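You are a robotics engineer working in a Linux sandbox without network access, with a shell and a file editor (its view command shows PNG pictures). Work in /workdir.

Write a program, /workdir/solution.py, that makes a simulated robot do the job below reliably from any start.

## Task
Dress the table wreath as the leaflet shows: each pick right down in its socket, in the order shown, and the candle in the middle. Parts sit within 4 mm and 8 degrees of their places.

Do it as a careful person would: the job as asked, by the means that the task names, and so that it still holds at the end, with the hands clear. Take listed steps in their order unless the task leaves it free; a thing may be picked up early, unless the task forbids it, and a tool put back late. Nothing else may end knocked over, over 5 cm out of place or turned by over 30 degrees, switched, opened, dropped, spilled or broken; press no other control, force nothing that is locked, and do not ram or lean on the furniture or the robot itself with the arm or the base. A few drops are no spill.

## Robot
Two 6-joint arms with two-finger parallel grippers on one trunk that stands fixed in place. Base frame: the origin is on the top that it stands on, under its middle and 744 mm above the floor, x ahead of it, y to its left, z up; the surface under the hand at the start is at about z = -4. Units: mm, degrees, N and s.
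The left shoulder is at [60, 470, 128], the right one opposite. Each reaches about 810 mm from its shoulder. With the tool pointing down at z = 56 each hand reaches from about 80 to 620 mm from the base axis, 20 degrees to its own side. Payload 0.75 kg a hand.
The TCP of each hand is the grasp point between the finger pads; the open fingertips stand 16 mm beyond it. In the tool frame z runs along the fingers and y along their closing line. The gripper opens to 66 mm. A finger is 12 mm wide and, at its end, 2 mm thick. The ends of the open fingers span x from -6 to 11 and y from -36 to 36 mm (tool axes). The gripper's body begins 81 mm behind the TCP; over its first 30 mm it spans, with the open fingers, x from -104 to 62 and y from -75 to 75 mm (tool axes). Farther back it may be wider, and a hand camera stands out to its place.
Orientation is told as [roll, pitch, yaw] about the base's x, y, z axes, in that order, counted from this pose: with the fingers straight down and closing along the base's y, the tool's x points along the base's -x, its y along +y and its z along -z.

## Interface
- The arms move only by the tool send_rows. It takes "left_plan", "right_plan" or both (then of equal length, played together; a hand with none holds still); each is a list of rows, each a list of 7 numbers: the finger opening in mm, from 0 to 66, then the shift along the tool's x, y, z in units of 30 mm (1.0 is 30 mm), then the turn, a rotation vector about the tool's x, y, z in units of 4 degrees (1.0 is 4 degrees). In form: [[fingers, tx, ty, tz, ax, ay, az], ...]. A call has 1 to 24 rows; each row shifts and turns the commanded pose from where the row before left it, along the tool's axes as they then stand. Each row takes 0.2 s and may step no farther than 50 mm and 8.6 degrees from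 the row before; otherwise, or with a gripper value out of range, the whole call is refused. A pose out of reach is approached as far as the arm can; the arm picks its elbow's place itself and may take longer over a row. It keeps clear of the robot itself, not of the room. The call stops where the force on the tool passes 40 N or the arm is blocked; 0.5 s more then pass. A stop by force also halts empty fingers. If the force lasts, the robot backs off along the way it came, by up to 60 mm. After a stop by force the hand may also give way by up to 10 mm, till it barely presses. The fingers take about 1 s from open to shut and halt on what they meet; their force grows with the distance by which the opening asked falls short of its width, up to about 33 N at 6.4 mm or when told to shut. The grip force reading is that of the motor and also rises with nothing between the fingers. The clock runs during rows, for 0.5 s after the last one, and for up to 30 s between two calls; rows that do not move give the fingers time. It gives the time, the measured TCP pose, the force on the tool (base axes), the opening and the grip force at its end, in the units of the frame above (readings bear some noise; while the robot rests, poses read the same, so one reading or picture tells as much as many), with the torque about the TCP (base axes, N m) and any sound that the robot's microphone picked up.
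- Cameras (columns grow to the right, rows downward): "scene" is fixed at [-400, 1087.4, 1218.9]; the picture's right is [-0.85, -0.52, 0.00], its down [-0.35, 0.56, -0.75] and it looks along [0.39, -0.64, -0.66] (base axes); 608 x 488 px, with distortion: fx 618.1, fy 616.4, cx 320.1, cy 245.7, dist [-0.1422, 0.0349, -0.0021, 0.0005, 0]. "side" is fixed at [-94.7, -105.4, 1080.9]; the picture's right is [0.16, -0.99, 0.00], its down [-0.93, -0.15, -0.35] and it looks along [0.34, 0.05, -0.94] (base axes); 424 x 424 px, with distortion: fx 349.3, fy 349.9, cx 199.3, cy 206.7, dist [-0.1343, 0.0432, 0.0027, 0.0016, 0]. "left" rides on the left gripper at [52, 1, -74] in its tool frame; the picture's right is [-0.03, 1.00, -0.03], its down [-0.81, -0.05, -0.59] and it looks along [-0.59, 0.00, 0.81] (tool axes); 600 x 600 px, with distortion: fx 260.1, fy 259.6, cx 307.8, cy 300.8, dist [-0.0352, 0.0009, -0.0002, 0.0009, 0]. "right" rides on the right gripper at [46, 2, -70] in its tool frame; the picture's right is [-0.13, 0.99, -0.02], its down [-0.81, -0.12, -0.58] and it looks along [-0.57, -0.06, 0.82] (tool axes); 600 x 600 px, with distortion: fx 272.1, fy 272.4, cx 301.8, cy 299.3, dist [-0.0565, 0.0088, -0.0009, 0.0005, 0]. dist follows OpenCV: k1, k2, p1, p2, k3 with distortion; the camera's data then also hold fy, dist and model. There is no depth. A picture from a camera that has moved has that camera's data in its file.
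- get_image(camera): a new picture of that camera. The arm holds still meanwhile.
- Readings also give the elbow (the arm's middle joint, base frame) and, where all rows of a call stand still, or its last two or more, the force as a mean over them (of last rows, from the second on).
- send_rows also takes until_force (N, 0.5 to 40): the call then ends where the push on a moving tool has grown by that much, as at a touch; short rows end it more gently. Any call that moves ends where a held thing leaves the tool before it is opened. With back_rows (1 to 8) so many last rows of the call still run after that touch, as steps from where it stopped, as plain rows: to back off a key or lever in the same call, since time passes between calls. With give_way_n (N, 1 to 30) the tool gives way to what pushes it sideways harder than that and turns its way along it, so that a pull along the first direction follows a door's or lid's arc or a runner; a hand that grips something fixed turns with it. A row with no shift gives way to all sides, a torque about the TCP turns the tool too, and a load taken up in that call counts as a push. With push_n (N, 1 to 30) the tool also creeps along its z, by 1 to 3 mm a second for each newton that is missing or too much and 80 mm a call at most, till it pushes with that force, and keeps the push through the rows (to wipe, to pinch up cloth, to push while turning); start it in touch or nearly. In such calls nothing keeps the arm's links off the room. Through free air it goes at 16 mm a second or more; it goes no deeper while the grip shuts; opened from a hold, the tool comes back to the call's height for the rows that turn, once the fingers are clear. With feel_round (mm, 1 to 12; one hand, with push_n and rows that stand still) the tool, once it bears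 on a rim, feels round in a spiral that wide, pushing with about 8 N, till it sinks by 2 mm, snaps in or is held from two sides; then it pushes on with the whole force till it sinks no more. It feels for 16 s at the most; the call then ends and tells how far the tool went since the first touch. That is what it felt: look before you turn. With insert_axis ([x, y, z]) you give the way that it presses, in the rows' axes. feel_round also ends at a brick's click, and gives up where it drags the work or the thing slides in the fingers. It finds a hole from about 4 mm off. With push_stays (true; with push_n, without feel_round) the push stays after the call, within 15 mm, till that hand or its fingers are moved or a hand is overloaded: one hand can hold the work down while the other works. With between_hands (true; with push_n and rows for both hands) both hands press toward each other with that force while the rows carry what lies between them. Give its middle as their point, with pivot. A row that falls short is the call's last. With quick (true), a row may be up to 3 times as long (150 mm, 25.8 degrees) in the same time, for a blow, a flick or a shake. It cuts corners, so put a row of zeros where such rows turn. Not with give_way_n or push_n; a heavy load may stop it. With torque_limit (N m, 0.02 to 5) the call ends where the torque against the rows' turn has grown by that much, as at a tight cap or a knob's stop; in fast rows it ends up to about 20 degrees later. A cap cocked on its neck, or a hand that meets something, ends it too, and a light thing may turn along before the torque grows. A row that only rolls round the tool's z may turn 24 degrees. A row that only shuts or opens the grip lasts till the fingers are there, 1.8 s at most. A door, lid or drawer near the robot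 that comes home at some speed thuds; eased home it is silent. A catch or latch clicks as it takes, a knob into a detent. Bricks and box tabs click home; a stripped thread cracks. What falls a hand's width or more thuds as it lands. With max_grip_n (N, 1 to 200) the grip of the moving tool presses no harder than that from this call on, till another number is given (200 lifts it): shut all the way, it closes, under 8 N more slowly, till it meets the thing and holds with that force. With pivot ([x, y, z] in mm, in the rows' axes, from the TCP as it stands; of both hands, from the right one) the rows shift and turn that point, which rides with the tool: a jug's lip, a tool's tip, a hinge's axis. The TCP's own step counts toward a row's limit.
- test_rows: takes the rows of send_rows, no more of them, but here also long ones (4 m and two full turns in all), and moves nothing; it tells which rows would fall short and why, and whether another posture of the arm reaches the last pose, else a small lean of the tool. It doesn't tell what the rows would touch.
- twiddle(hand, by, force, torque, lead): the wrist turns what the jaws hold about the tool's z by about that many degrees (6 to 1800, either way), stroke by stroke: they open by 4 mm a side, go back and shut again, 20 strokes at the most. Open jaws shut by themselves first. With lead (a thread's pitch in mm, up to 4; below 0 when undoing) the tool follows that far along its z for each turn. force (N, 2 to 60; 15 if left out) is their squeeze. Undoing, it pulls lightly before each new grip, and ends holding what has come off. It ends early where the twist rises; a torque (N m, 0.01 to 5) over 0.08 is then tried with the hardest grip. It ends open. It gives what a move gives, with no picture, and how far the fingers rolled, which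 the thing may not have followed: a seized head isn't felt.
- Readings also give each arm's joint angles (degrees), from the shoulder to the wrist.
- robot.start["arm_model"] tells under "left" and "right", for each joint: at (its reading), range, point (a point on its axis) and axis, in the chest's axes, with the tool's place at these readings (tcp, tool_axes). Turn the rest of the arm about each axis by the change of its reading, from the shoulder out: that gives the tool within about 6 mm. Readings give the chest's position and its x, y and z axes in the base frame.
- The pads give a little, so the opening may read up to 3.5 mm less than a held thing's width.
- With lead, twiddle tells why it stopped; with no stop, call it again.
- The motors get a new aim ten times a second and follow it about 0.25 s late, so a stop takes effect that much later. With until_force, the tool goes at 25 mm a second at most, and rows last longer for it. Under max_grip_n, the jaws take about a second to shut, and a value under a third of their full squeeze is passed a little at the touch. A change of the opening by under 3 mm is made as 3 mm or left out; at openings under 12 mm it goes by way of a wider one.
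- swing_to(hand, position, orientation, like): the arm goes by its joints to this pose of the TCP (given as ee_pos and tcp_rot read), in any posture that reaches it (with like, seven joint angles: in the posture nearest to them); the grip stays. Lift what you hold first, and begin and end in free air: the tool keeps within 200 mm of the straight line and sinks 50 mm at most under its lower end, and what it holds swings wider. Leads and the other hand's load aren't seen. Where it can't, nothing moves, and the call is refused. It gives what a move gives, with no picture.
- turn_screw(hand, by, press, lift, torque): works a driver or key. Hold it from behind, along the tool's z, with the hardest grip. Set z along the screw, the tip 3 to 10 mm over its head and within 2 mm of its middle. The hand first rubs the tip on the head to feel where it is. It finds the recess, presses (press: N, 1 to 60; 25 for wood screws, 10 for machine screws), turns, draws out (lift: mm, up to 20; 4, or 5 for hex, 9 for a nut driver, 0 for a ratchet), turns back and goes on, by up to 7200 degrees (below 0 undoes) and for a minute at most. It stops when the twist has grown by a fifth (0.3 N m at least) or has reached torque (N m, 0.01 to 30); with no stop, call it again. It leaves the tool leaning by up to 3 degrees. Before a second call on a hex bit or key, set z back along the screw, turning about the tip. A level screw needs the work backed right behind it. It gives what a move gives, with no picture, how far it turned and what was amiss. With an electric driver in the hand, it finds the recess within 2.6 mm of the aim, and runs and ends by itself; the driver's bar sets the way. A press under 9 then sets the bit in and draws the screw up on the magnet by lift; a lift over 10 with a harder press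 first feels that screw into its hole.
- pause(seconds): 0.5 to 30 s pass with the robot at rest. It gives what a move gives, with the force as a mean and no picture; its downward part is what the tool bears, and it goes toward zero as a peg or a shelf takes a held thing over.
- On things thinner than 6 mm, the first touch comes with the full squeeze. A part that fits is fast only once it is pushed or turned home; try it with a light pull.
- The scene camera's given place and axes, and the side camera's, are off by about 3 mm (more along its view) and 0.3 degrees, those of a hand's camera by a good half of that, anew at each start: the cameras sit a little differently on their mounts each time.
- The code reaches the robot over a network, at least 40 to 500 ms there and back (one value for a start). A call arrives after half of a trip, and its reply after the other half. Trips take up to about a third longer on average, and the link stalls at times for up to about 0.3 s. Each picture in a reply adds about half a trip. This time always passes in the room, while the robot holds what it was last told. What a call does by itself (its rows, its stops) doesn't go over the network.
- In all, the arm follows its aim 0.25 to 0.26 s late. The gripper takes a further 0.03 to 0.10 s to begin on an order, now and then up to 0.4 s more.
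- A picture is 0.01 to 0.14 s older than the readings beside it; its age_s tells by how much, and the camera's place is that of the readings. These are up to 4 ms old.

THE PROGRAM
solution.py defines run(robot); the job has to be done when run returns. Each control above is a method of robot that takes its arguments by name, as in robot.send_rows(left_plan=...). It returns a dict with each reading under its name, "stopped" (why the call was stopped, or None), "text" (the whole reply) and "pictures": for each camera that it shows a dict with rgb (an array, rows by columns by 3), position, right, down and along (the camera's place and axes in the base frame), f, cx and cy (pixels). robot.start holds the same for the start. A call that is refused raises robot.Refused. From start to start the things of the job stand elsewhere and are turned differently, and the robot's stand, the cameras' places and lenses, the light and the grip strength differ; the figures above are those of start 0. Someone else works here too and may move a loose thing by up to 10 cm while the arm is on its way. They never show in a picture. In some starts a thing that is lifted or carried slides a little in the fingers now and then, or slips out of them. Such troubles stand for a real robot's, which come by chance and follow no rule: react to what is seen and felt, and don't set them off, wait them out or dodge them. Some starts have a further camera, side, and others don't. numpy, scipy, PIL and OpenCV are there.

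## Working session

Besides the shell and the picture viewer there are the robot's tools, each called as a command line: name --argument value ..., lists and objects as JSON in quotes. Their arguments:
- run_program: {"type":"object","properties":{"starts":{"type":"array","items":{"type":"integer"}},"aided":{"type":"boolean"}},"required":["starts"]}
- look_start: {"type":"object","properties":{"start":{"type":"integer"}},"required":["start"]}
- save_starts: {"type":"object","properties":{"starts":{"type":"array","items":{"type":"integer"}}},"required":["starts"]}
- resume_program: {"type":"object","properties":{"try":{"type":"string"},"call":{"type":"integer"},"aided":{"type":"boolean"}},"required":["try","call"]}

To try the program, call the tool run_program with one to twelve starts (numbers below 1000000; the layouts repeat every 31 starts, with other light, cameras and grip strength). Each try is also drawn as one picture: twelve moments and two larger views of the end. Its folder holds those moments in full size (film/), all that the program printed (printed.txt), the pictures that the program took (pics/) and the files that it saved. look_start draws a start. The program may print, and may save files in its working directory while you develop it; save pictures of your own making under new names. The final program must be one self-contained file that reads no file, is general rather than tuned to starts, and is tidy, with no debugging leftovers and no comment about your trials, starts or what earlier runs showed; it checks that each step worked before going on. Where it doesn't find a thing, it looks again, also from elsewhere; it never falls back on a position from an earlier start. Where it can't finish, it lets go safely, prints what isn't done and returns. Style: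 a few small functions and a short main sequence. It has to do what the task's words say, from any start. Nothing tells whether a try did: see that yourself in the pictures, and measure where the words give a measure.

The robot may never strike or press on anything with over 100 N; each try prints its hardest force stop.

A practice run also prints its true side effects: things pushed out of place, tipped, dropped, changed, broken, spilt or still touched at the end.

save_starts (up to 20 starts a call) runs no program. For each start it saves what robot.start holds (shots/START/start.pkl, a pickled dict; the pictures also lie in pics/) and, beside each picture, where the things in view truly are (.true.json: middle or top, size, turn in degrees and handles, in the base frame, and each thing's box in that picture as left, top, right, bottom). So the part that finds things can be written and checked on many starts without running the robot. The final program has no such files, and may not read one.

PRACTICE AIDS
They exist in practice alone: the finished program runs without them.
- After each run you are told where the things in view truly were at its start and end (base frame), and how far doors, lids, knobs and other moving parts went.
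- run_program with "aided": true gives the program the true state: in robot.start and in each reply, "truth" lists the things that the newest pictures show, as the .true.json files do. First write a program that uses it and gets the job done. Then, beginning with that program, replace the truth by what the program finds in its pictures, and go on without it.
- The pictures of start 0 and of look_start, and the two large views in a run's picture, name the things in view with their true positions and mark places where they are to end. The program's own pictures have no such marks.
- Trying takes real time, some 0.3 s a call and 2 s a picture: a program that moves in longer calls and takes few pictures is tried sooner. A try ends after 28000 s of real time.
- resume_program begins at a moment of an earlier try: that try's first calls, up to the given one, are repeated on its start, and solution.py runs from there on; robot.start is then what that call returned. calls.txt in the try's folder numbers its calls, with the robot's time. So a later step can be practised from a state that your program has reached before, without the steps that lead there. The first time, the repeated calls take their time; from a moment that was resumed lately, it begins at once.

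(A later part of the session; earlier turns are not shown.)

```bash
cd /workdir && sed -n 1,420p solution.py
```

```text
"""Dress the table wreath as its leaflet shows.

Both arms are first calibrated on the wreath's sockets while they survey the table. Each part is then
found, gripped with the hand leaning so that its camera sees the peg, measured in the hand, set into its
socket with light touches, and checked. Lengths are in mm, angles in degrees, poses are 4 x 4 matrices.
"""
from collections import namedtuple
from contextlib import suppress

import cv2
import numpy as np
from scipy.ndimage import gaussian_filter
from scipy.optimize import least_squares, linear_sum_assignment
from scipy.spatial import cKDTree
from scipy.spatial.transform import Rotation

UP = np.array([0.0, 0.0, 1.0])
RANDOM = np.random.default_rng(0)


class Trouble(Exception):
    """A step did not work."""


# ---------------------------------------------------------------- geometry

def unit(v):
    return v / (np.linalg.norm(v, axis=-1, keepdims=True) + 1e-12)


def length(v):
    return np.linalg.norm(v, axis=-1)


def angle_between(a, b):
    return np.degrees(np.arccos(np.clip((unit(a) * unit(b)).sum(-1), -1, 1)))


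def bearing(v):
    return np.degrees(np.arctan2(v[..., 1], v[..., 0]))


def level(angle):
    """Level unit vectors with these bearings."""
    a = np.radians(angle)
    return np.stack([np.cos(a), np.sin(a), 0 * a], -1)


def grid(*values):
    """All combinations of the values, one to a row."""
    return np.stack(np.meshgrid(*values, indexing="ij"), -1).reshape(-1, len(values)).astype(float)


def patch(middle, reach, step=1.0):
    """A level square of points (rows x columns x 3) round a middle."""
    steps = np.arange(-reach, reach + step / 2, step)
    return middle + grid(steps, steps, [0]).reshape(len(steps), -1, 3)


def turn(axes, *angles):
    """Rotation matrices from Euler angles, which may be arrays."""
    angles = np.stack(np.broadcast_arrays(*angles), -1)
    flat = Rotation.from_euler(axes, angles.reshape(-1, len(axes)), degrees=True)
    return flat.as_matrix().reshape(*angles.shape[:-1], 3, 3)


def pose(axes, place):
    place = np.asarray(place, float)
    out = np.zeros(np.broadcast_shapes(axes.shape[:-2], place.shape[:-1]) + (4, 4))
    out[..., :3, :3], out[..., :3, 3], out[..., 3, 3] = axes, place, 1
    return out


def shifted(frame, by):
    return pose(frame[..., :3, :3], frame[..., :3, 3] + by)


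def carry(frame, points):
    """Points (n x 3) given in a frame, or in each of many frames, in the frame's parent."""
    return points @ np.swapaxes(frame[..., :3, :3], -1, -2) + frame[..., None, :3, 3]


def leaning(place, heading, lean):
    """Tool poses that point down and lean toward a heading, with the hand's camera on the low side."""
    return pose(turn("ZY", heading, 180 - np.asarray(lean, float)), place)


def pointing(axis):
    """Rotation matrices whose z runs along these axes, and whose y is level."""
    return turn("ZY", bearing(axis), angle_between(axis, UP))


def lathe(profile, count=24):
    """Points on a body that is round about z, from pairs of height and radius."""
    return np.concatenate([z * UP + r * level(np.arange(count) * 360 / count) for z, r in profile])
# ---------------------------------------------------------------- arms

UPPER_ARM, FOREARM, HAND, ELBOW_BEND = 305.85, 300.0, 199.7, 11.23
JOINT_RANGE = np.array([[-130, -70, 24, -120, 14, -166], [130, 66, 170, 120, 121, 166]])
REST = np.array([0.0, -35, 110, 0, 95, 0])
FINGERS_DOWN = np.diag([-1.0, 1, -1])
TCP = np.zeros(3)
OPEN, EMPTY = 62.0, 20.0  # openings: wide, and narrower than any part


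def links(q):
    """Elbow, wrist and tool pose, from the shoulder, for joint angles (... x 6)."""
    waist, shoulder, bend, roll, pitch, spin = np.moveaxis(q, -1, 0)
    elbow = UPPER_ARM * turn("ZY", waist, shoulder + ELBOW_BEND)[..., 2]
    forearm = turn("ZY", waist, shoulder + bend)
    wrist = elbow + FOREARM * forearm[..., 2]
    tool = forearm @ turn("ZYZ", roll, pitch, spin)
    return elbow, wrist, pose(tool, wrist + HAND * tool[..., 2])


def inverse(tool):
    """Joint angles, elbow up, for tool poses from the shoulder; too far a pose gives a straight elbow."""
    wrist = tool[..., :3, 3] - HAND * tool[..., :3, 2]
    reach, slope = length(wrist), angle_between(wrist, UP)
    upper, lower = (np.degrees(np.arccos(np.clip((a * a + reach ** 2 - b * b) / (2 * a * reach), -1, 1)))
                    for a, b in ((UPPER_ARM, FOREARM), (FOREARM, UPPER_ARM)))
    hand = np.swapaxes(turn("ZY", bearing(wrist), slope + lower), -1, -2) @ tool[..., :3, :3]
    return np.stack([bearing(wrist), slope - upper - ELBOW_BEND, upper + lower + ELBOW_BEND, bearing(hand[..., 2]),
                     angle_between(hand[..., 2], UP), bearing(hand[..., 2, :] * [-1, 1, 0])], -1)


def load(q):
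    """The arm's own weight as each joint bears it, in rough units."""
    elbow, wrist, tool = links(q)
    fore, hand = wrist - elbow, tool[..., :3, 3] - wrist
    out, axes = level(q[..., 0]), turn("ZYZ", q[..., 0], q[..., 1] + q[..., 2], q[..., 3])
    moment = np.cross(UP, hand)
    return np.stack([0 * out, (elbow + 0.55 * fore + 0.15 * hand) * out, (fore + 0.27 * hand) * out,
                     moment * axes[..., 2], moment * axes[..., 1], 0 * out], -2).sum(-1) / 300


def slack(q):
    """How far the joints are from the nearest end of their range."""
    return np.minimum(q - JOINT_RANGE[0], JOINT_RANGE[1] - q).min(-1)


def berth(q):
    """How much nearer to its own base the robot would let the hand come."""
    corners = np.array([(3, 30, -13), (73, 45, -130), (-11, 41, -80), (-104, 25, -130)])
    from_base = carry(links(q)[2], np.vstack([corners, corners * [1, -1, 1]])) + 79 * UP
    return (length(np.maximum(from_base, [-np.inf, -np.inf, 0])) - [137, 108, 148, 119] * 2).min(-1)


def camera_pose(picture):
    axes = np.column_stack([picture["right"], picture["down"], picture["along"]])
    return pose(Rotation.from_matrix(axes).as_matrix(), picture["position"])


class Arm:
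    """One arm. Joint angles are the motors' readings; poses are true ones, by the calibration in `error`."""
    ERROR_SIZES = np.array([2, 2, 2, 4, 3, 4] + [0.01, 0.5, 0.7, 0.3, 0.3, 0.01] + [4, 4, 2] + [1.5] * 3 + [0.2] * 3)

    def __init__(self, robot, name):
        self.robot, self.name, self.side = robot, name, 1 if name == "left" else -1
        self.signs = np.array([-self.side, 1, 1, -self.side, 1, -self.side])
        self.shoulder = np.add(robot.start["chest position"], robot.start["arm_model"][name]["point"][1])
        self.error = np.zeros(21)  # joint offsets, sag, the shoulder's shift, the camera's shift and turn
        self.trail = np.zeros((2, 6))  # learnt lag of each joint, going back and going forward
        self.shunned = np.zeros((0, 6))  # postures in which something went wrong
        self.fingers, self.squeeze, self.held = OPEN, 200, None
        self.cast, self.white = None, np.float32([0.12, 0.15, 0.58])  # the table's colour, and paper's against it
        self.mount = np.linalg.inv(self.read(robot.start)) @ camera_pose(robot.start["pictures"][name])
        self.dazzled = np.median(robot.start["pictures"][name]["rgb"]) > 200  # its pictures have no colour to go by
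        self.command = self.q

    def read(self, reply):
        """Take in a reply's readings. Returns the tool's pose as it is read."""
        tool = pose(turn("xyz", *reply[self.name + "_tcp_rot"]) @ FINGERS_DOWN, reply[self.name + "_ee_pos"])
        angles = np.delete(reply[self.name + "_joint angles"], 2) * self.signs
        self.q = (inverse(shifted(tool, -self.shoulder)) + angles) / 2
        self.opening = reply[self.name + "_opening"]
        return tool

    def order(self, control, command, **arguments):
        """Call a control that moves the arm, leaving these joint angles commanded, and check how it went."""
        try:
            reply = control(**arguments)
        except self.robot.Refused as refusal:
            raise Trouble(f"a move was refused ({refusal})")
        self.read(reply)
        if reply["stopped"] or "out of reach" in reply["text"]:
            self.command = self.q - self.lag(self.q, 0)
            raise Trouble(reply["stopped"] or "the arm fell short")
        self.command = command
        if self.held and self.opening < EMPTY:
            raise Trouble(f"the {self.held.kind.name} has left the hand")

    def true_links(self, q):
        elbow, wrist, tool = links(q + self.error[:6] + self.error[6:12] * load(q))
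        shoulder = self.shoulder + self.error[12:15]
        return elbow + shoulder, wrist + shoulder, shifted(tool, shoulder)

    def tool(self, q=None):
        return self.true_links(self.q if q is None else q)[2]

    def eye(self):
        """The camera's pose in the tool frame."""
        return self.mount @ pose(turn("xyz", *self.error[18:]), self.error[15:18])

    def joints(self, tool):
        q = inverse(shifted(tool, -self.shoulder - self.error[12:15])) - self.error[:6]
        return q - self.error[6:12] * load(q)

    def lag(self, q, way):
        """How far the joints come to rest from their command, by weight and friction, when going this way."""
        weight = load(q)
        friction = [0.17, 0.45, 0.1, 0.17, 0.28, 0.22] + [0, 0.55, 0.33, 0, 0, 0] * abs(weight)
        learnt = self.trail.mean(0) + way * (self.trail[1] - self.trail[0]) / 2
        return [0, 0.25, 0, 0, 0, 0] + [0, 0.8, 0.38, 0.3, 0.3, 0] * weight - way * friction + learnt

    def aim(self, command):
        """Command these joint angles outright, which is exact, whereas rows scatter and drift."""
        tool = shifted(links(command)[2], self.shoulder)
        angles = Rotation.from_matrix(tool[:3, :3] @ FINGERS_DOWN).as_euler("xyz", degrees=True)
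        self.order(self.robot.swing_to, command, hand=self.name, position=tool[:3, 3].tolist(),
                   orientation=angles.tolist(), like=np.insert(command * self.signs, 2, 0).tolist())

    def play(self, commands):
        """Send one row for each set of joint angles."""
        for batch in np.array_split(commands, -(-len(commands) // 24)):
            tools = links(np.vstack([self.command, batch]))[2]
            steps = np.linalg.inv(tools[:-1]) @ tools[1:]
            turns = Rotation.from_matrix(steps[:, :3, :3]).as_rotvec(degrees=True)
            rows = np.column_stack([np.full(len(steps), self.fingers), steps[:, :3, 3] / 30, turns / 4])
            self.order(self.robot.send_rows, batch[-1], max_grip_n=self.squeeze, **{self.name + "_plan": rows.tolist()})

    def sweep(self, *postures):
        """Go through these postures, joint by joint, and come to rest."""
        commands = [self.command]
        for q in postures:
            goal = q - self.lag(q, np.clip(q - commands[-1], -1, 1))
            fine = links(np.linspace(commands[-1], goal, 11))[2]
            steps = np.linalg.inv(fine[:-1]) @ fine[1:]
            spin = np.degrees(Rotation.from_matrix(steps[:, :3, :3]).magnitude())
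            count = 2 + int(10 * max(length(steps[:, :3, 3]).max() / 35, spin.max() / 7.5))
            commands += list(np.linspace(commands[-1], goal, count + 1)[1:])
        self.play(commands[1:])
        self.aim(self.command)
        self.trail *= 0.7

    def glide(self, shift):
        """Shift the hand in a straight line."""
        shares = np.linspace(0, 1, 4 + int(length(shift) / 10))
        path = self.joints(shifted(self.tool(), shares[:, None] * shift))
        self.play(path - self.lag(path, np.clip(4 * np.gradient(path, shares, axis=0), -1, 1)))

    def step(self, point, goal, free=True):
        """Bring a point that rides with the hand to a goal close by. Returns how far off it ends.

        The command is only shifted, since turns are carried out coarsely. A joint stays where it is until the
        command drags it along; in free air, the arm learns by how much each one lags."""
        tool, edges = links(self.command)[2], [self.lag(self.q, way) for way in (1, -1)]
        for _ in range(40):
            command = inverse(tool)
            q = np.clip(self.q, *(command + edges))
            tool = shifted(tool, 0.5 * (goal - carry(self.tool(q), point)[0]))
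        before = self.q
        self.aim(command)
        if free:
            way = np.sign(q + self.q - 2 * before)
            self.trail += np.clip(self.q - q, -0.5, 0.5) * (0.45 + np.outer([-0.2, 0.2], way))
        return carry(self.tool(), point)[0] - goal

    def run_in(self, tool, point, offsets):
        """Step through these offsets from a pose, keeping a point that rides with the hand on its course."""
        q, end = self.joints(pose(tool[:3, :3], self.tool()[:3, 3])), self.joints(shifted(tool, offsets[-1]))
        self.aim(q - self.lag(q, np.clip(4 * (end - q), -1, 1)))
        for goal in carry(tool, point) + offsets:
            self.step(point, goal)

    def grip(self, fingers, squeeze=200):
        if fingers != self.fingers:
            self.fingers, self.squeeze, self.held = fingers, squeeze, None
            self.play([self.command] * 3)

    def look(self):
        return View(self, self.robot.get_image(camera=self.name)["pictures"][self.name])


# ---------------------------------------------------------------- pictures

# Mean and spread of log(red / green), log(blue / green) and log(red). The table's colour is taken against its own
# median, and all others against white paper.
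TABLE, WOOD, STRAW, ORANGE, WHITE, BROWN, PURPLE, GREY, YELLOW = range(9)
COLOURS = np.float32([(0.0, 0.02, -0.1, 0.05, 0.06, 0.35), (0.13, -0.12, -0.61, 0.06, 0.06, 0.22),
                      (0.12, -0.28, -0.28, 0.07, 0.06, 0.28), (0.48, -1.05, -0.23, 0.13, 0.18, 0.35),
                      (0.0, -0.01, -0.2, 0.03, 0.04, 0.3), (0.18, -0.09, -1.53, 0.09, 0.08, 0.27),
                      (0.52, 0.41, -1.13, 0.15, 0.11, 0.4), (-0.03, 0.08, -1.38, 0.05, 0.07, 0.4),
                      (0.1, -0.6, -0.13, 0.07, 0.18, 0.3)])
# Sections of a finger: tool z, thickness, least and greatest tool x.
FINGER = np.array([(-75, 27, -33, 25), (-45, 27, -33, 25), (-20, 18, -22, 17), (0, 9, -13, 12), (16, 2, -6, 8)])


class View:
    """A picture from a hand's camera, with the joint readings at which it was taken."""

    def __init__(self, arm, picture):
        self.arm, self.rgb = arm, np.ascontiguousarray(picture["rgb"], np.uint8)
        self.q = inverse(shifted(camera_pose(picture) @ np.linalg.inv(arm.mount), -arm.shoulder))
        self.focal, self.centre = np.array([picture["f"], picture["fy"]]), np.array([picture["cx"], picture["cy"]])
        self.lens = np.array(picture["dist"], float)
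        self.place()
        self.clear = np.ones(self.rgb.shape[:2], np.uint8)
        finger = np.array([(x, arm.opening / 2 + y, z) for z, thick, *xs in FINGER for x in xs for y in (0, thick + 2)])
        for side in (1, -1):
            pixels = self.project(carry(self.tool, finger * [1.1, side, 1.05]))[0]
            cv2.fillConvexPoly(self.clear, cv2.convexHull(np.int32(np.clip(pixels, -9999, 9999))), 0)

    def place(self):
        """Work out where the picture was taken from, by the arm's present calibration."""
        self.tool = self.arm.tool(self.q)
        camera = self.tool @ self.arm.eye()
        self.axes, self.eye = camera[:3, :3], camera[:3, 3]

    def distort(self, xy):
        k1, k2, p1, p2, k3 = self.lens
        r2 = np.minimum((xy * xy).sum(-1, keepdims=True), 5)
        return xy * (1 + r2 * (k1 + r2 * (k2 + r2 * k3)) + 2 * xy @ [[p2], [p1]]) + r2 * [p2, p1]

    def project(self, points):
        """Pixels of points in the base frame, and the pixels that a millimetre spans there."""
        local = (points - self.eye) @ self.axes
        depth = np.maximum(local[..., 2:], 1)
        return self.distort(local[..., :2] / depth) * self.focal + self.centre, self.focal[0] / depth[..., 0]

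    def sample(self, image, points):
        """What an image the size of this picture holds at a table (rows x columns x 3) of points."""
        return np.float32(cv2.remap(image, np.float32(self.project(points)[0]), None, cv2.INTER_LINEAR))

    def tint(self, points):
        """The picture's colours at a table of points, with shading counting less than hue."""
        rgb = self.sample(self.rgb, points)
        return rgb - 0.65 * rgb.mean(-1, keepdims=True)

    def hues(self, table):
        """The picture's colours, in the terms of COLOURS, against those of the table, which is at this height."""
        logs = np.log(cv2.GaussianBlur(np.float32(self.rgb), (0, 0), 1.0) + 4)
        ground = patch(np.array([300, 0, table]), 500, 8)[28:88]
        seen = self.sample(logs, ground)[self.sample(self.clear, ground) > 0.999]
        green = seen @ [-0.5, 1, -0.5]
        if self.arm.cast is None:
            self.arm.cast = np.median(seen[green > 0.6 * np.percentile(green, 90)], axis=0)
        seen = seen[((seen - self.arm.cast) @ [[0.5, 1], [-1, -1], [0.5, 0]] < [0.05, 0.1]).all(-1)]
        logs -= np.median(np.vstack([seen, np.tile(self.arm.cast, (100, 1))]), axis=0)
        return logs @ np.float32([[1, 0, 1], [-1, -1, 0], [0, 1, 0]])

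    def classify(self, table):
        """Share each pixel out among the colours."""
        means = COLOURS[:, :3] + np.outer(np.arange(len(COLOURS)) != TABLE, self.arm.white)
        hues = self.hues(table)
        hues[..., 1] = np.maximum(hues[..., 1], means[ORANGE, 1])
        odds = np.dstack([(1 + np.square((hues - mean) / spread).sum(-1) / 8) ** -5.5
                          for mean, spread in zip(means, COLOURS[:, 3:])])
        self.colour = np.uint8(255 * odds * (self.clear / (odds.sum(-1) + 1e-4))[..., None])
        return self


def balance(views, table, paper):
    """Learn how white looks against the table from points on paper, and sort the views' colours by that."""
    seen = np.vstack([view.sample(view.hues(table), paper)[view.sample(view.clear, paper) > 0.999] for view in views])
    for view in views:
        view.arm.white = np.median(seen[seen[:, 2] > np.median(seen[:, 2])], axis=0)
        view.classify(table)


def contrast(a, b):
    """How clearly two tints differ, from 0 to 1."""
    return np.minimum(8 * length(a - b) / (length(a + b) + 20), 1)


def vote(views, points):
    """The share of each colour in what the views show at a table of points."""
    total = 0
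    for view in views:
        nearness = np.minimum(350 / length(points - view.eye), 1) ** 3
        total = total + view.sample(view.colour, points) * np.float32(nearness[..., None])
    return total / (total.sum(-1, keepdims=True) + 100)


# ---------------------------------------------------------------- the wreath, and calibration on its sockets

RING, BOARD_RADIUS, SOCKET_TOP, CUP_TOP, BOARD = 110.0, 145.0, 50.0, 37.0, 20.5
CUP = 12  # the sockets are places 0 to 11, counted anticlockwise


class Wreath:
    def __init__(self, values):
        self.values = np.array(values, float)
        self.middle, self.phase, self.scale = self.values[:3], self.values[3], self.values[4] / RING
        self.sockets = self.middle + self.values[4] * level(self.phase + 30 * np.arange(12))
        self.table = self.middle[2] - SOCKET_TOP * self.scale
        self.mouths = np.vstack([self.sockets, self.middle - (SOCKET_TOP - CUP_TOP) * self.scale * UP])
        self.seats = self.mouths * [1, 1, 0] + (self.table + BOARD * self.scale) * UP

    def moved(self, shift, angle):
        return Wreath(self.values + np.r_[shift[:2], 0, angle, 0])


def socket_spots(view, middle, reach):
    """Places level with a middle, and within reach of it, that look like empty sockets: dark green discs."""
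    points = patch(middle, reach)
    flat = view.sample(view.rgb, points)
    green = np.log((flat[..., 1] + 28) / (flat[..., 0] + 20))  # the black bore counts as green as the rim
    if view.arm.dazzled:
        green = np.minimum((255 - flat[..., 0]) / 40, 1)  # whatever is not burnt out
    disc = np.float32(np.clip((8.5 - length(patch(0, 11))) / 2.5, 0, 1))
    likeness = np.pad(cv2.matchTemplate(green, disc, cv2.TM_CCOEFF_NORMED), 11)
    greener = cv2.filter2D(green, -1, disc / disc.sum() - (1 - disc) / (1 - disc).sum())
    spots = []
    for i, j in np.argwhere((likeness == cv2.dilate(likeness, np.ones((9, 9)))) & (likeness > 0.8) & (greener > 0.11)):
        before, after = likeness[[i - 1, i], [j, j - 1]], likeness[[i + 1, i], [j, j + 1]]
        spots.append(points[i, j] + np.r_[(after - before) / (4 * likeness[i, j] - 2 * (before + after) + 1e-9), 0])
    return np.reshape(spots, (-1, 3))
```

```bash
cd /workdir && sed -n 420,850p solution.py
```

```text
def match_sockets(spots, wreath, within):
    """The numbers of the sockets that have a spot within so many mm, and those spots."""
    gaps = length(wreath.sockets[:, None] - spots)
    numbers, chosen = np.nonzero(gaps == gaps.min(1, keepdims=True, initial=within))
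    return numbers, spots[chosen]


def sight_sockets(view, wreath, within=7):
    numbers, spots = match_sockets(socket_spots(view, wreath.middle, 140 + within), wreath, within)
    return view, numbers, view.project(spots)[0]


def guess_wreath(view):
    """The ring of twelve that takes in most of a picture's socket-like spots, or None."""
    spots = socket_spots(view, np.array([350, 0, SOCKET_TOP]), 340)
    flat = spots @ [1, 1j, 0]
    spokes = (flat[:, None] - flat) / (np.exp(2j * np.pi / 3) - 1)
    rings = [Wreath([middle.real, middle.imag, SOCKET_TOP, np.angle(spoke, deg=True), abs(spoke)])
             for middle, spoke in zip((flat - spokes).ravel(), spokes.ravel()) if 0.75 < abs(spoke) / RING < 1.3]
    counts = [len(match_sockets(spots, ring, 12)[0]) for ring in rings]
    return rings[np.argmax(counts)] if max(counts, default=0) >= 6 else None


def adjust(wreath, sightings):
    """Fit the wreath and the errors of the arms to sightings of sockets: (view, numbers, pixels)."""
    arms = list(dict.fromkeys(view.arm for view, _, _ in sightings))

    def misfit(x):
        for arm, error in zip(arms, x[5:].reshape(len(arms), -1)):
            arm.error = error * Arm.ERROR_SIZES
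        for view, _, _ in sightings:
            view.place()
        sockets = Wreath(x[:5]).sockets
        off = np.concatenate([view.project(sockets[numbers])[0] - pixels for view, numbers, pixels in sightings])
        return np.r_[(off / 0.5 / (1 + length(off)[:, None] ** 2) ** 0.35).ravel(), x[5:]]

    x = least_squares(misfit, np.r_[wreath.values, np.ravel([arm.error / Arm.ERROR_SIZES for arm in arms])],
                      max_nfev=30).x
    misfit(x)
    return Wreath(x[:5])


def combine(guesses, within):
    """Fit one wreath to pairs of a view and the wreath as that view puts it."""
    middle = np.median([ring.middle for _, ring in guesses], axis=0)
    wreath = min((ring for _, ring in guesses), key=lambda ring: length(ring.middle - middle))
    sightings = []
    for view, ring in guesses:
        view.place()
        _, numbers, pixels = sight_sockets(view, ring, within)
        if len(numbers) >= 4 and length(ring.middle - wreath.middle) < 80:
            sightings.append((view, (numbers + round((ring.phase - wreath.phase) / 30)) % 12, pixels))
    if len(sightings) < 2:
        raise Trouble("the sockets are not seen")
    return adjust(wreath, sightings)


def calibrate(views):
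    """Find the wreath, and calibrate the arms on it: first each by itself, then both together."""
    rings = {}
    for arm in dict.fromkeys(view.arm for view in views):
        guesses = [(view, ring) for view in views if view.arm is arm and (ring := guess_wreath(view))]
        if len(guesses) < 2:
            raise Trouble("the wreath is not seen")
        rings[arm] = combine(guesses, 12)
    return combine([(view, rings[view.arm]) for view in views], 7)


def face_front(wreath, views):
    """The wreath with its first socket on the right, where the board's grain runs out."""
    points = patch(wreath.seats[CUP], 75, 2)
    board = abs(length(points - wreath.seats[CUP]) - 55) < 15
    grain = 0
    for view in views:
        if view.sample(view.clear, points).min() > 0.9:
            shades = np.log(view.sample(view.rgb, points).sum(-1) + 10)
            along_x, along_y = np.gradient(gaussian_filter(shades, 1.5))
            grain += ((along_x + 1j * along_y)[board] ** 2).sum()
    right = np.angle(grain, deg=True) / 2 - 90
    return wreath.moved([0, 0], 30 * round((right - wreath.phase) / 30))


def follow(wreath, view, within):
    """The wreath as a view has it, going by the empty sockets in sight and most by the nearest."""
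    spots = socket_spots(view, wreath.middle, 140 + within)
    if len(spots) == 0:
        return wreath
    numbers, spots = match_sockets(spots, wreath, within)
    if len(numbers) == 0:
        raise Trouble("the wreath is not where it was")
    weights = (100 / length(spots - view.eye)) ** 6
    spokes, gaps = wreath.sockets[numbers] - wreath.middle, spots - wreath.sockets[numbers]
    spoke, gap = np.average(spokes, 0, weights), np.average(gaps, 0, weights)
    angle = weights @ np.cross(spokes - spoke, gaps - gap)[:, 2] / (weights @ length(spokes - spoke) ** 2 + 30)
    return wreath.moved(gap - angle * np.cross(UP, spoke), np.degrees(angle))


def refind(wreath, views):
    """The wreath as new views have it, when it may have been moved and be partly dressed."""
    ground = patch(wreath.seats[CUP] - 10 * UP, 300, 2)
    outside = length(patch(0, 180, 2)) - BOARD_RADIUS * wreath.scale
    score = cv2.filter2D(np.minimum(vote(views, ground)[..., TABLE], 0.3), -1, np.sign(outside) * (abs(outside) < 12))
    wreath = wreath.moved(ground[np.unravel_index(score.argmax(), score.shape)] - wreath.middle, 0)
    spokes = np.vstack([socket_spots(view, wreath.middle, 145) for view in views]) - wreath.middle
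    spokes = spokes[abs(length(spokes) - RING * wreath.scale) < 8]
    turned = np.angle(2 + np.exp(12j * np.radians(bearing(spokes) - wreath.phase)).sum(), deg=True) / 12
    return wreath.moved([0, 0], turned)


# ---------------------------------------------------------------- the parts

# A body has a profile (heights over the part's foot, with radii), colours, and edges that are ragged by so much.
Body = namedtuple("Body", "profile colours ragged")
Kind = namedtuple("Kind", "name middle squeeze lying bodies")
PALE = [STRAW, YELLOW, WOOD]
PEG = Body([(0, 2.4), (1, 3), (34, 3)], PALE + [BROWN], 0.25)
PUMPKIN = Kind("pumpkin", 45, 14, 63, [
    Body([(33.2, 8), (35.2, 16), (39.8, 21), (45.2, 22.2), (50.6, 20.9), (55.6, 16), (57.6, 8)], [ORANGE], 0.6), PEG,
    Body([(56, 3.3), (66, 1.6)], [BROWN, ORANGE, WOOD], 0.6)])
GOURD = Kind("gourd", 46, 10, 65, [
    Body([(34, 8), (36.2, 15), (40.5, 20), (46, 21.3), (51.5, 20), (56.5, 15), (58.5, 8)], [WHITE], 0.6), PEG,
    Body([(57, 3.3), (69.5, 1.8)], PALE + [BROWN, TABLE], 0.6)])
CONE = Kind("pine cone", 56, 16, 76, [
    Body([(35, 7), (41, 15), (49, 18.7), (57, 19.3), (65, 17.5), (75, 12), (84.5, 3)], [BROWN], 1.2),
    PEG._replace(colours=PALE)])
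HEATHER = Kind("heather", 77, 14, 80, [
    Body([(58, 8), (69, 12.2), (77, 14.6), (84, 16), (90, 12), (97, 4)], [PURPLE], 1.8),
    Body([(34.5, 7), (54, 7)], PALE, 0.6), PEG])
CANDLE = Kind("candle", 40, 16, 0, [Body([(0, 22), (80, 22)], [STRAW, YELLOW], 0.3)])

# The leaflet: the order of the work, and what goes in each socket and in the cup.
KINDS = [PUMPKIN, CANDLE, GOURD, CONE, HEATHER]
PATTERN = [PUMPKIN, CONE, GOURD, HEATHER] * 3 + [CANDLE]


class Part:
    """A pick or the candle. Its frame has the origin at its foot and z along it."""

    def __init__(self, kind, scale, frame):
        self.kind, self.scale, self.frame = kind, scale, frame
        self.foot, self.axis = frame[:3, 3], frame[:3, 2]
        self.middle = self.foot + kind.middle * scale * self.axis

    def at(self, frame):
        return Part(self.kind, self.scale, frame)

    def about(self, middle, axis):
        return self.at(pose(pointing(axis), middle - self.kind.middle * self.scale * unit(axis)))

    def openings(self):
        """How far to open the fingers for this part: where there is room, and where there is little."""
        head = self.kind.bodies[0]
        return OPEN, min(OPEN, 8 + 2 * self.scale * (max(radius for _, radius in head.profile) + head.ragged))

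    def cloud(self, count=24):
        """Points all over the part."""
        rings = [(z, np.interp(z, *np.transpose(body.profile)) + 2 * body.ragged) for body in self.kind.bodies
                 for z in np.linspace(body.profile[0][0], body.profile[-1][0], count // 2)]
        return carry(self.frame, self.scale * lathe(rings, count))


def outline(view, part, body):
    """Points, about 2 mm apart, round a body's outline in a view, and the outward directions there."""
    points = carry(part.frame, part.scale * lathe(body.profile))
    local = (points - view.eye) @ pointing(part.middle - view.eye)
    hull = cv2.convexHull(np.float32(local[:, :2] / local[:, 2:]), returnPoints=False)[:, 0]
    hull = np.r_[hull, hull[0]]
    along = np.r_[0, length(np.diff(unit(local[hull]), axis=0)).cumsum()] * local[:, 2].mean()
    steps = np.linspace(0, along[-1], 8 + int(along[-1] / 2), endpoint=False)
    rim = np.column_stack([np.interp(steps, along, column) for column in points[hull].T])
    return rim, unit(np.cross(np.roll(rim, -1, 0) - np.roll(rim, 1, 0), rim - view.eye))


def edges(view, body, rim, out, reach):
    """How far outside an outline the picture has the body's edge, and how plain that edge is (0 to 1)."""
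    points = rim[:, None] + np.linspace(-1.5, 1.5, 19)[:, None] * reach * out[:, None]
    tint, own = view.tint(points), view.sample(view.colour, points)[..., body.colours].sum(-1) / 255
    inner, outer = tint[:, :4].mean(1, keepdims=True), tint[:, -4:].mean(1, keepdims=True)
    inside = np.clip(((tint - outer) * (inner - outer)).sum(-1) / (length(inner - outer) ** 2 + 1e-6), 0, 1)
    plain = own[:, :4].mean(1) * (1 - 0.3 * own[:, -4:].mean(1)) * contrast(inner, outer)[:, 0]
    return (inside - 0.5).sum(1) * reach / 6, plain


def evidence(view, part, scene, reach):
    """For each body's points in sight: the points, outward directions, gaps to the edge, plainness and precision."""
    blur, outlines = length(part.middle - view.eye) / 400, []
    for body in part.kind.bodies:
        rim, out = outline(view, part, body)
        near = min(max(reach, 3 * blur, 2.5 * body.ragged), 0.9 * max(r for _, r in body.profile))
        seen = (view.sample(view.clear, (rim + 1.5 * near * out)[None])[0] > 0.9) & (rim[:, 2] > scene.surface(rim) - 2)
        for other, outward in outlines:
            from_head = abs((rim - part.middle) @ part.axis)
            seen &= from_head > from_head.min() + 2
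            if length(other.mean(0) - view.eye) < length(rim.mean(0) - view.eye):
                seen &= ((rim[:, None] - other) * outward).sum(-1).max(1) > 1.5
        outlines.append((rim, out))
        gap, plain = edges(view, body, rim, out, near)
        plain /= 1 + (2 * gap / near) ** 2
        yield rim[seen], out[seen], gap[seen], plain[seen], np.hypot(body.ragged, blur)


def fit(part, views, scene, reaches=(6, 5, 4, 3, 2, 2), trust=(30, 40)):
    """Settle a part on its outline in the views, held near where it was by trust (mm, degrees).

    Returns the part and the plainness of each point of its outlines."""
    first = part
    for reach in reaches:
        rows = [np.column_stack([np.eye(6), np.r_[first.middle - part.middle, np.cross(part.axis, first.axis)]])
                / np.repeat([trust[0], np.radians(trust[1])], 3)[:, None]]
        found = [found for view in views for found in evidence(view, part, scene, reach)]
        for rim, out, gap, plain, precision in found:
            rows.append(np.column_stack([out, np.cross(rim - part.middle, out), gap]) * plain[:, None] / precision / 2)
        rows = np.vstack(rows)
        step = np.linalg.lstsq(rows[:, :6], rows[:, 6], rcond=None)[0]
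        part = part.about(part.middle + step[:3], part.axis + np.cross(step[3:], part.axis))
    return part, np.concatenate([[0]] + [plain for *_, plain, _ in found])


def likely_axes(part, views, axes, count):
    """Those of the axes, well apart, along which the views show a peg or stem from the part's middle."""
    frames = pose(pointing(axes), part.middle - part.kind.middle * part.scale * axes)
    head, *shafts = part.kind.bodies
    score = 3 * vote(views, carry(frames, part.scale * lathe(head.profile, 8)))[..., head.colours].sum(-1).mean(-1)
    for body in shafts:
        (low, _), *_, (high, radius) = np.multiply(body.profile, part.scale)
        line = carry(frames, np.arange(low + 2, high, 3)[:, None] * UP)
        for view in views:
            aside = unit(np.cross(axes[:, None], line - view.eye)) * (radius + 3)
            left, middle, right = (view.tint(line + side * aside) for side in (-1, 0, 1))
            own = view.sample(view.colour, line)[..., body.colours].sum(-1) / 255
            score += (own * np.minimum(contrast(middle, left), contrast(middle, right))).sum(-1) / 10 / len(views)
    for _ in range(count):
        yield axes[score.argmax()]
        score[angle_between(axes, axes[score.argmax()]) < 20] = -1


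def likelihood(part, scene):
    """A weight for a pose: upright is usual, and a part neither reaches into the table nor floats."""
    cloud = part.cloud()
    if cloud[:, 2].min() < scene.table - 10 or (cloud[:, 2] - scene.surface(cloud)).min() > 6:
        return 0.5
    return np.interp(angle_between(part.axis, UP), [15, 30, 120, 150], [1.35, 1, 1, 0.7])


def recognise(part, views, scene):
    """The pose of a part of which only the rough middle is known, and how well the views bear it out."""
    views = [view for view in views if view.sample(view.clear, patch(part.middle, 15, 15)).min() > 0.9]
    views = sorted(views, key=lambda view: length(view.eye - part.middle))[:5]
    if len(views) < 2:
        return part, 0
    standing = part.at(pose(np.eye(3), np.r_[part.middle[:2], scene.surface(part.middle)]))
    results = [fit(part, views, scene), fit(standing, views, scene)]
    if part.kind is CANDLE:
        for axis in level(np.arange(0, 180, 30)):
            results.append(fit(part.about(standing.foot + 22 * UP, axis), views, scene, (16, 16, 12, 9, 6, 4, 2, 2)))
    else:
        axes = unit(RANDOM.normal(size=(3000, 3)))
        for middle in (part.middle, results[0][0].middle):
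            for axis in likely_axes(part.about(middle, UP), views, axes, 2):
                results.append(fit(part.about(middle, axis), views, scene))
    part, plain = max(results, key=lambda result: (result[1] - 0.25).sum() * likelihood(result[0], scene))
    return part, plain.mean() * (part.middle[2] > scene.table + 4)


def wick_up(candle, view):
    """The candle the right way round, going by whether the end that a view shows has a wick."""
    axis = candle.axis * np.sign((view.eye - candle.middle) @ candle.axis)
    face = view.tint(carry(candle.about(candle.middle, axis).frame, candle.scale * patch(80 * UP, 9)))
    return candle.about(candle.middle, axis if contrast(face, np.median(face, axis=(0, 1))).max() > 0.55 else -axis)


# ---------------------------------------------------------------- the scene

CELL = 5
HOLDER = np.array([206, 136, 27])
WREATH_PROFILE = [(27, CUP_TOP), (28, BOARD), (84, BOARD), (86, 38), (98, SOCKET_TOP), (122, SOCKET_TOP), (134, 38),
                  (136, BOARD), (BOARD_RADIUS, BOARD), (BOARD_RADIUS + 1, 0)]
# Where the left hand looks from (x, y, z, heading, lean); the right hand mirrors it.
SURVEY = np.array([(300, 370, 330, -90, 0), (420, 380, 280, -40, 0), (380, 260, 310, 0, 8), (320, 280, 300, 70, 0),
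                   (170, 220, 330, 10, 0), (250, 80, 220, -20, 18), (300, 50, 230, -65, 0), (370, 90, 220, -135, 18),
                   (290, 160, 300, -90, 0), (140, 210, 290, -175, 0), (30, 220, 290, -80, 0)])
# The same, with looks across the table on behalf of a hand whose camera is dazzled.
WIDE_SURVEY = np.insert(SURVEY, 8, [(370, 0, 210, -120, 28), (380, -20, 210, -70, 28), (240, -90, 230, -60, 28),
                                    (250, -70, 230, -115, 28), (300, -10, 280, -90, 22)], axis=0)


def best_boxes(score, ground, size, bearings, count):
    """Frames of the boxes of this size that hold the most score, with the least round them."""
    cells = patch(0, CELL * (max(size) // 8 + 4), CELL)
    fits = []
    for angle in bearings:
        beyond = (abs(cells @ turn("z", angle))[..., :2] - np.divide(size, 2)).max(-1)
        box, rim = beyond < 0, abs(beyond - 8) < 8
        fits.append(cv2.filter2D(score, -1, box / box.sum() - 0.6 * rim / rim.sum(), borderType=cv2.BORDER_CONSTANT))
    fits, frames = np.array(fits), []
    for _ in range(count):
        k, i, j = np.unravel_index(fits.argmax(), fits.shape)
        frames.append(pose(turn("z", bearings[k]), ground[i, j]))
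        fits[:, length(ground - ground[i, j]) < max(size)] = -1
    return frames


class Scene:
    """What stands where on the table."""

    def __init__(self, wreath, views, last_seen=()):
        self.wreath, self.scale, self.table = wreath, wreath.scale, wreath.table
        ground = patch(np.array([320, 0, self.table]), 640, CELL)[36:-36]
        low = vote(views, ground)
        green = np.uint8(gaussian_filter(low[..., TABLE], 2) > 0.6)
        top = cv2.fillConvexPoly(green, cv2.convexHull(cv2.findNonZero(green)), 1)
        away = length((ground - wreath.middle)[..., :2]) > 150 * self.scale
        paper = (low[..., WHITE] + 0.7 * low[..., PALE].sum(-1) - low[..., TABLE]) * top
        paper[ground[..., 0] < wreath.middle[0] + 50] = -1
        leaflet, = best_boxes(paper * away, ground, (70, 420), np.arange(-30, 31, 2), 1)
        wall = ground[(cv2.dilate(top, None) > top) & (ground[..., 0] > leaflet[0, 3])]
        tent = leaflet_points(leaflet, views)
        self.fixtures = np.vstack([tent, robot_points(views[0].arm.shoulder)]
                                  + [wall[::3] + z * UP for z in range(0, 600, 20)])
        top = (cv2.erode(top, np.ones((7, 7))) > 0) & (cKDTree(tent[:, :2]).query(ground[..., :2])[0] > 14)
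        balance(views, self.table, tent[None, :len(tent) // 2])
        high = vote(views, ground + HOLDER[2] * self.scale * UP)
        wood = (1 - high[..., TABLE] - high[..., GREY] + high[..., WOOD]) * top * away
        self.holders = best_boxes(wood, ground, HOLDER[:2] * self.scale, np.arange(0, 180, 3), 2)
        self.parts = search(views, self, ground, top, last_seen)
        self.bare = ground[cv2.erode(np.uint8(gaussian_filter(low[..., TABLE], 1) > 0.6), np.ones((11, 11))) > 0]

    def surface(self, points):
        """The height of the table, holder or wreath under these points."""
        radius = length((points - self.wreath.middle)[..., :2]) / self.scale
        height = np.interp(radius, *np.transpose(WREATH_PROFILE))
        for holder in self.holders:
            inside = (abs((points - holder[:3, 3]) @ holder[:3, :2]) < HOLDER[:2] * self.scale / 2 + 2).all(-1)
            height = np.where(inside, HOLDER[2], height)
        return self.table + height * self.scale

    def obstacles(self, but=None):
        """A search tree of points on everything that stands on the table, but for one part."""
        ground = patch(self.wreath.middle * [1, 1, 0], 560, 4).reshape(-1, 3)
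        ground[:, 2] = self.surface(ground)
        return cKDTree(np.vstack([ground[ground[:, 2] > self.table + 1], self.fixtures]
                                 + [part.cloud() for part in self.parts if part is not but]))

    def place_of(self, part):
        """The number of the place in which a part sits as the leaflet shows, or None."""
        gaps = length(self.wreath.seats + part.kind.middle * self.scale * UP - part.middle)
        number = gaps.argmin()
        sunk = abs(part.foot[2] - self.wreath.seats[number, 2]) < 4.5
        return number if PATTERN[number] is part.kind and gaps[number] < 14 and sunk and part.axis[2] > 0.94 else None

    def empty(self, kind):
        taken = [self.place_of(part) for part in self.parts]
        return [number for number, wanted in enumerate(PATTERN) if wanted is kind and number not in taken]

    def missing(self):
        """The kinds that still have empty places, in the leaflet's order."""
        return [kind for kind in KINDS if self.empty(kind)]

    def loose(self, kind):
        return [part for part in self.parts if part.kind is kind and self.place_of(part) is None]


def leaflet_points(frame, views):
    """Points on the leaflet, a paper tent whose front foot runs along the near side of a box's frame."""
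    across = np.arange(-260, 261, 2)
    beyond = across[vote(views, carry(frame, grid([-32], across, [15]))[None])[0, :, TABLE] > 0.6]
    right, left = beyond[beyond < -160].max(initial=-260), beyond[beyond > 160].min(initial=260)
    half = 0.235 * (left - right)
    tent = grid(np.linspace(-half, half, 81), np.linspace(right - 4, left + 4, 50), [0])
    return carry(frame, tent + [half - 39, 0, 0] + 2.8 * (half - abs(tent[:, :1])) * UP)


def robot_points(shoulder):
    """Points on the robot's mast and the arms' bases."""
    mast = lathe([(z, np.interp(z, [35, 40, 200, 300], [54, 40, 40, 70])) for z in range(0, 700, 10)])
    base = np.vstack([lathe([(z, 66) for z in range(10, 170, 10)]),
                      grid(np.arange(-190, 103, 4), np.arange(-100, 101, 4), [10])])
    return np.vstack([mast] + [base + shoulder * [1, side, 0] for side in (1, -1)])


def distinct(found, least):
    """Of pairs of a part and its plainness, the parts that are at least so plain: the plainest first, each once."""
    parts = []
    for part, plain in sorted(found, key=lambda result: -result[1]):
        if plain > least and all(length(part.middle - other.middle) > 28 for other in parts):
            parts.append(part)
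    return parts


def search(views, scene, ground, allowed, last_seen):
    """The parts that the views show: where they were last seen, or anywhere over the allowed ground."""
    places = np.float32([ground + height * UP for height in range(12, 112, CELL)])
    shares = np.array([np.float16(vote(views, layer)) for layer in places])
    heights, parts = places[..., 2] - scene.surface(ground), []
    for kind in KINDS:
        share = np.float32(shares[..., kind.bodies[0].colours])
        share = share.sum(-1) ** 3 + share[..., -1] ** 3
        width = 2.4 if kind is CANDLE else 1.6
        score = gaussian_filter(share, width) - gaussian_filter(share, (width, 5, 5))
        score *= allowed & (heights > 8) & (heights < kind.middle * scene.scale + 15)
        model = Part(kind, scene.scale, pose(np.eye(3), scene.wreath.seats[CUP]))
        guesses = [part for part in last_seen if part.kind is kind] + [model] * (kind is CANDLE)
        found = [recognise(guess, views, scene) for guess in guesses]
        while len(found) < 16 and len(distinct(found, 0.55)) < PATTERN.count(kind):
            place = places[np.unravel_index(score.argmax(), score.shape)]
            found.append(recognise(model.about(place, UP), views, scene))
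            score[length((places - place) * [1, 1, 0.6]) < 32] = 0
        parts += distinct(found, 0.28)[:PATTERN.count(kind)]
    return parts


def survey(arms, before):
    """Look the table over with both hands. With no scene from before, calibrate them too."""
    views = []
    for arm, other in zip(arms, arms[::-1]):
        arm.grip(OPEN)
        places = WIDE_SURVEY if other.dazzled else SURVEY
        jitter = RANDOM.uniform(-1, 1, places.shape) * [15, 15, 0, 10, 0]
        for x, y, z, heading, lean in (places + jitter) * [1, arm.side, 1, arm.side, 1]:
            arm.sweep(np.clip(arm.joints(leaning((x, y, z), heading, lean)), *JOINT_RANGE))
            views.append(arm.look())
        arm.sweep(REST)
    wreath = before.wreath if before else calibrate(views)
    for view in views:
        view.place()
        view.classify(wreath.table)
    views = [view for view in views if not view.arm.dazzled]
    return Scene(refind(wreath, views), views, before.parts) if before else Scene(face_front(wreath, views), views)
```

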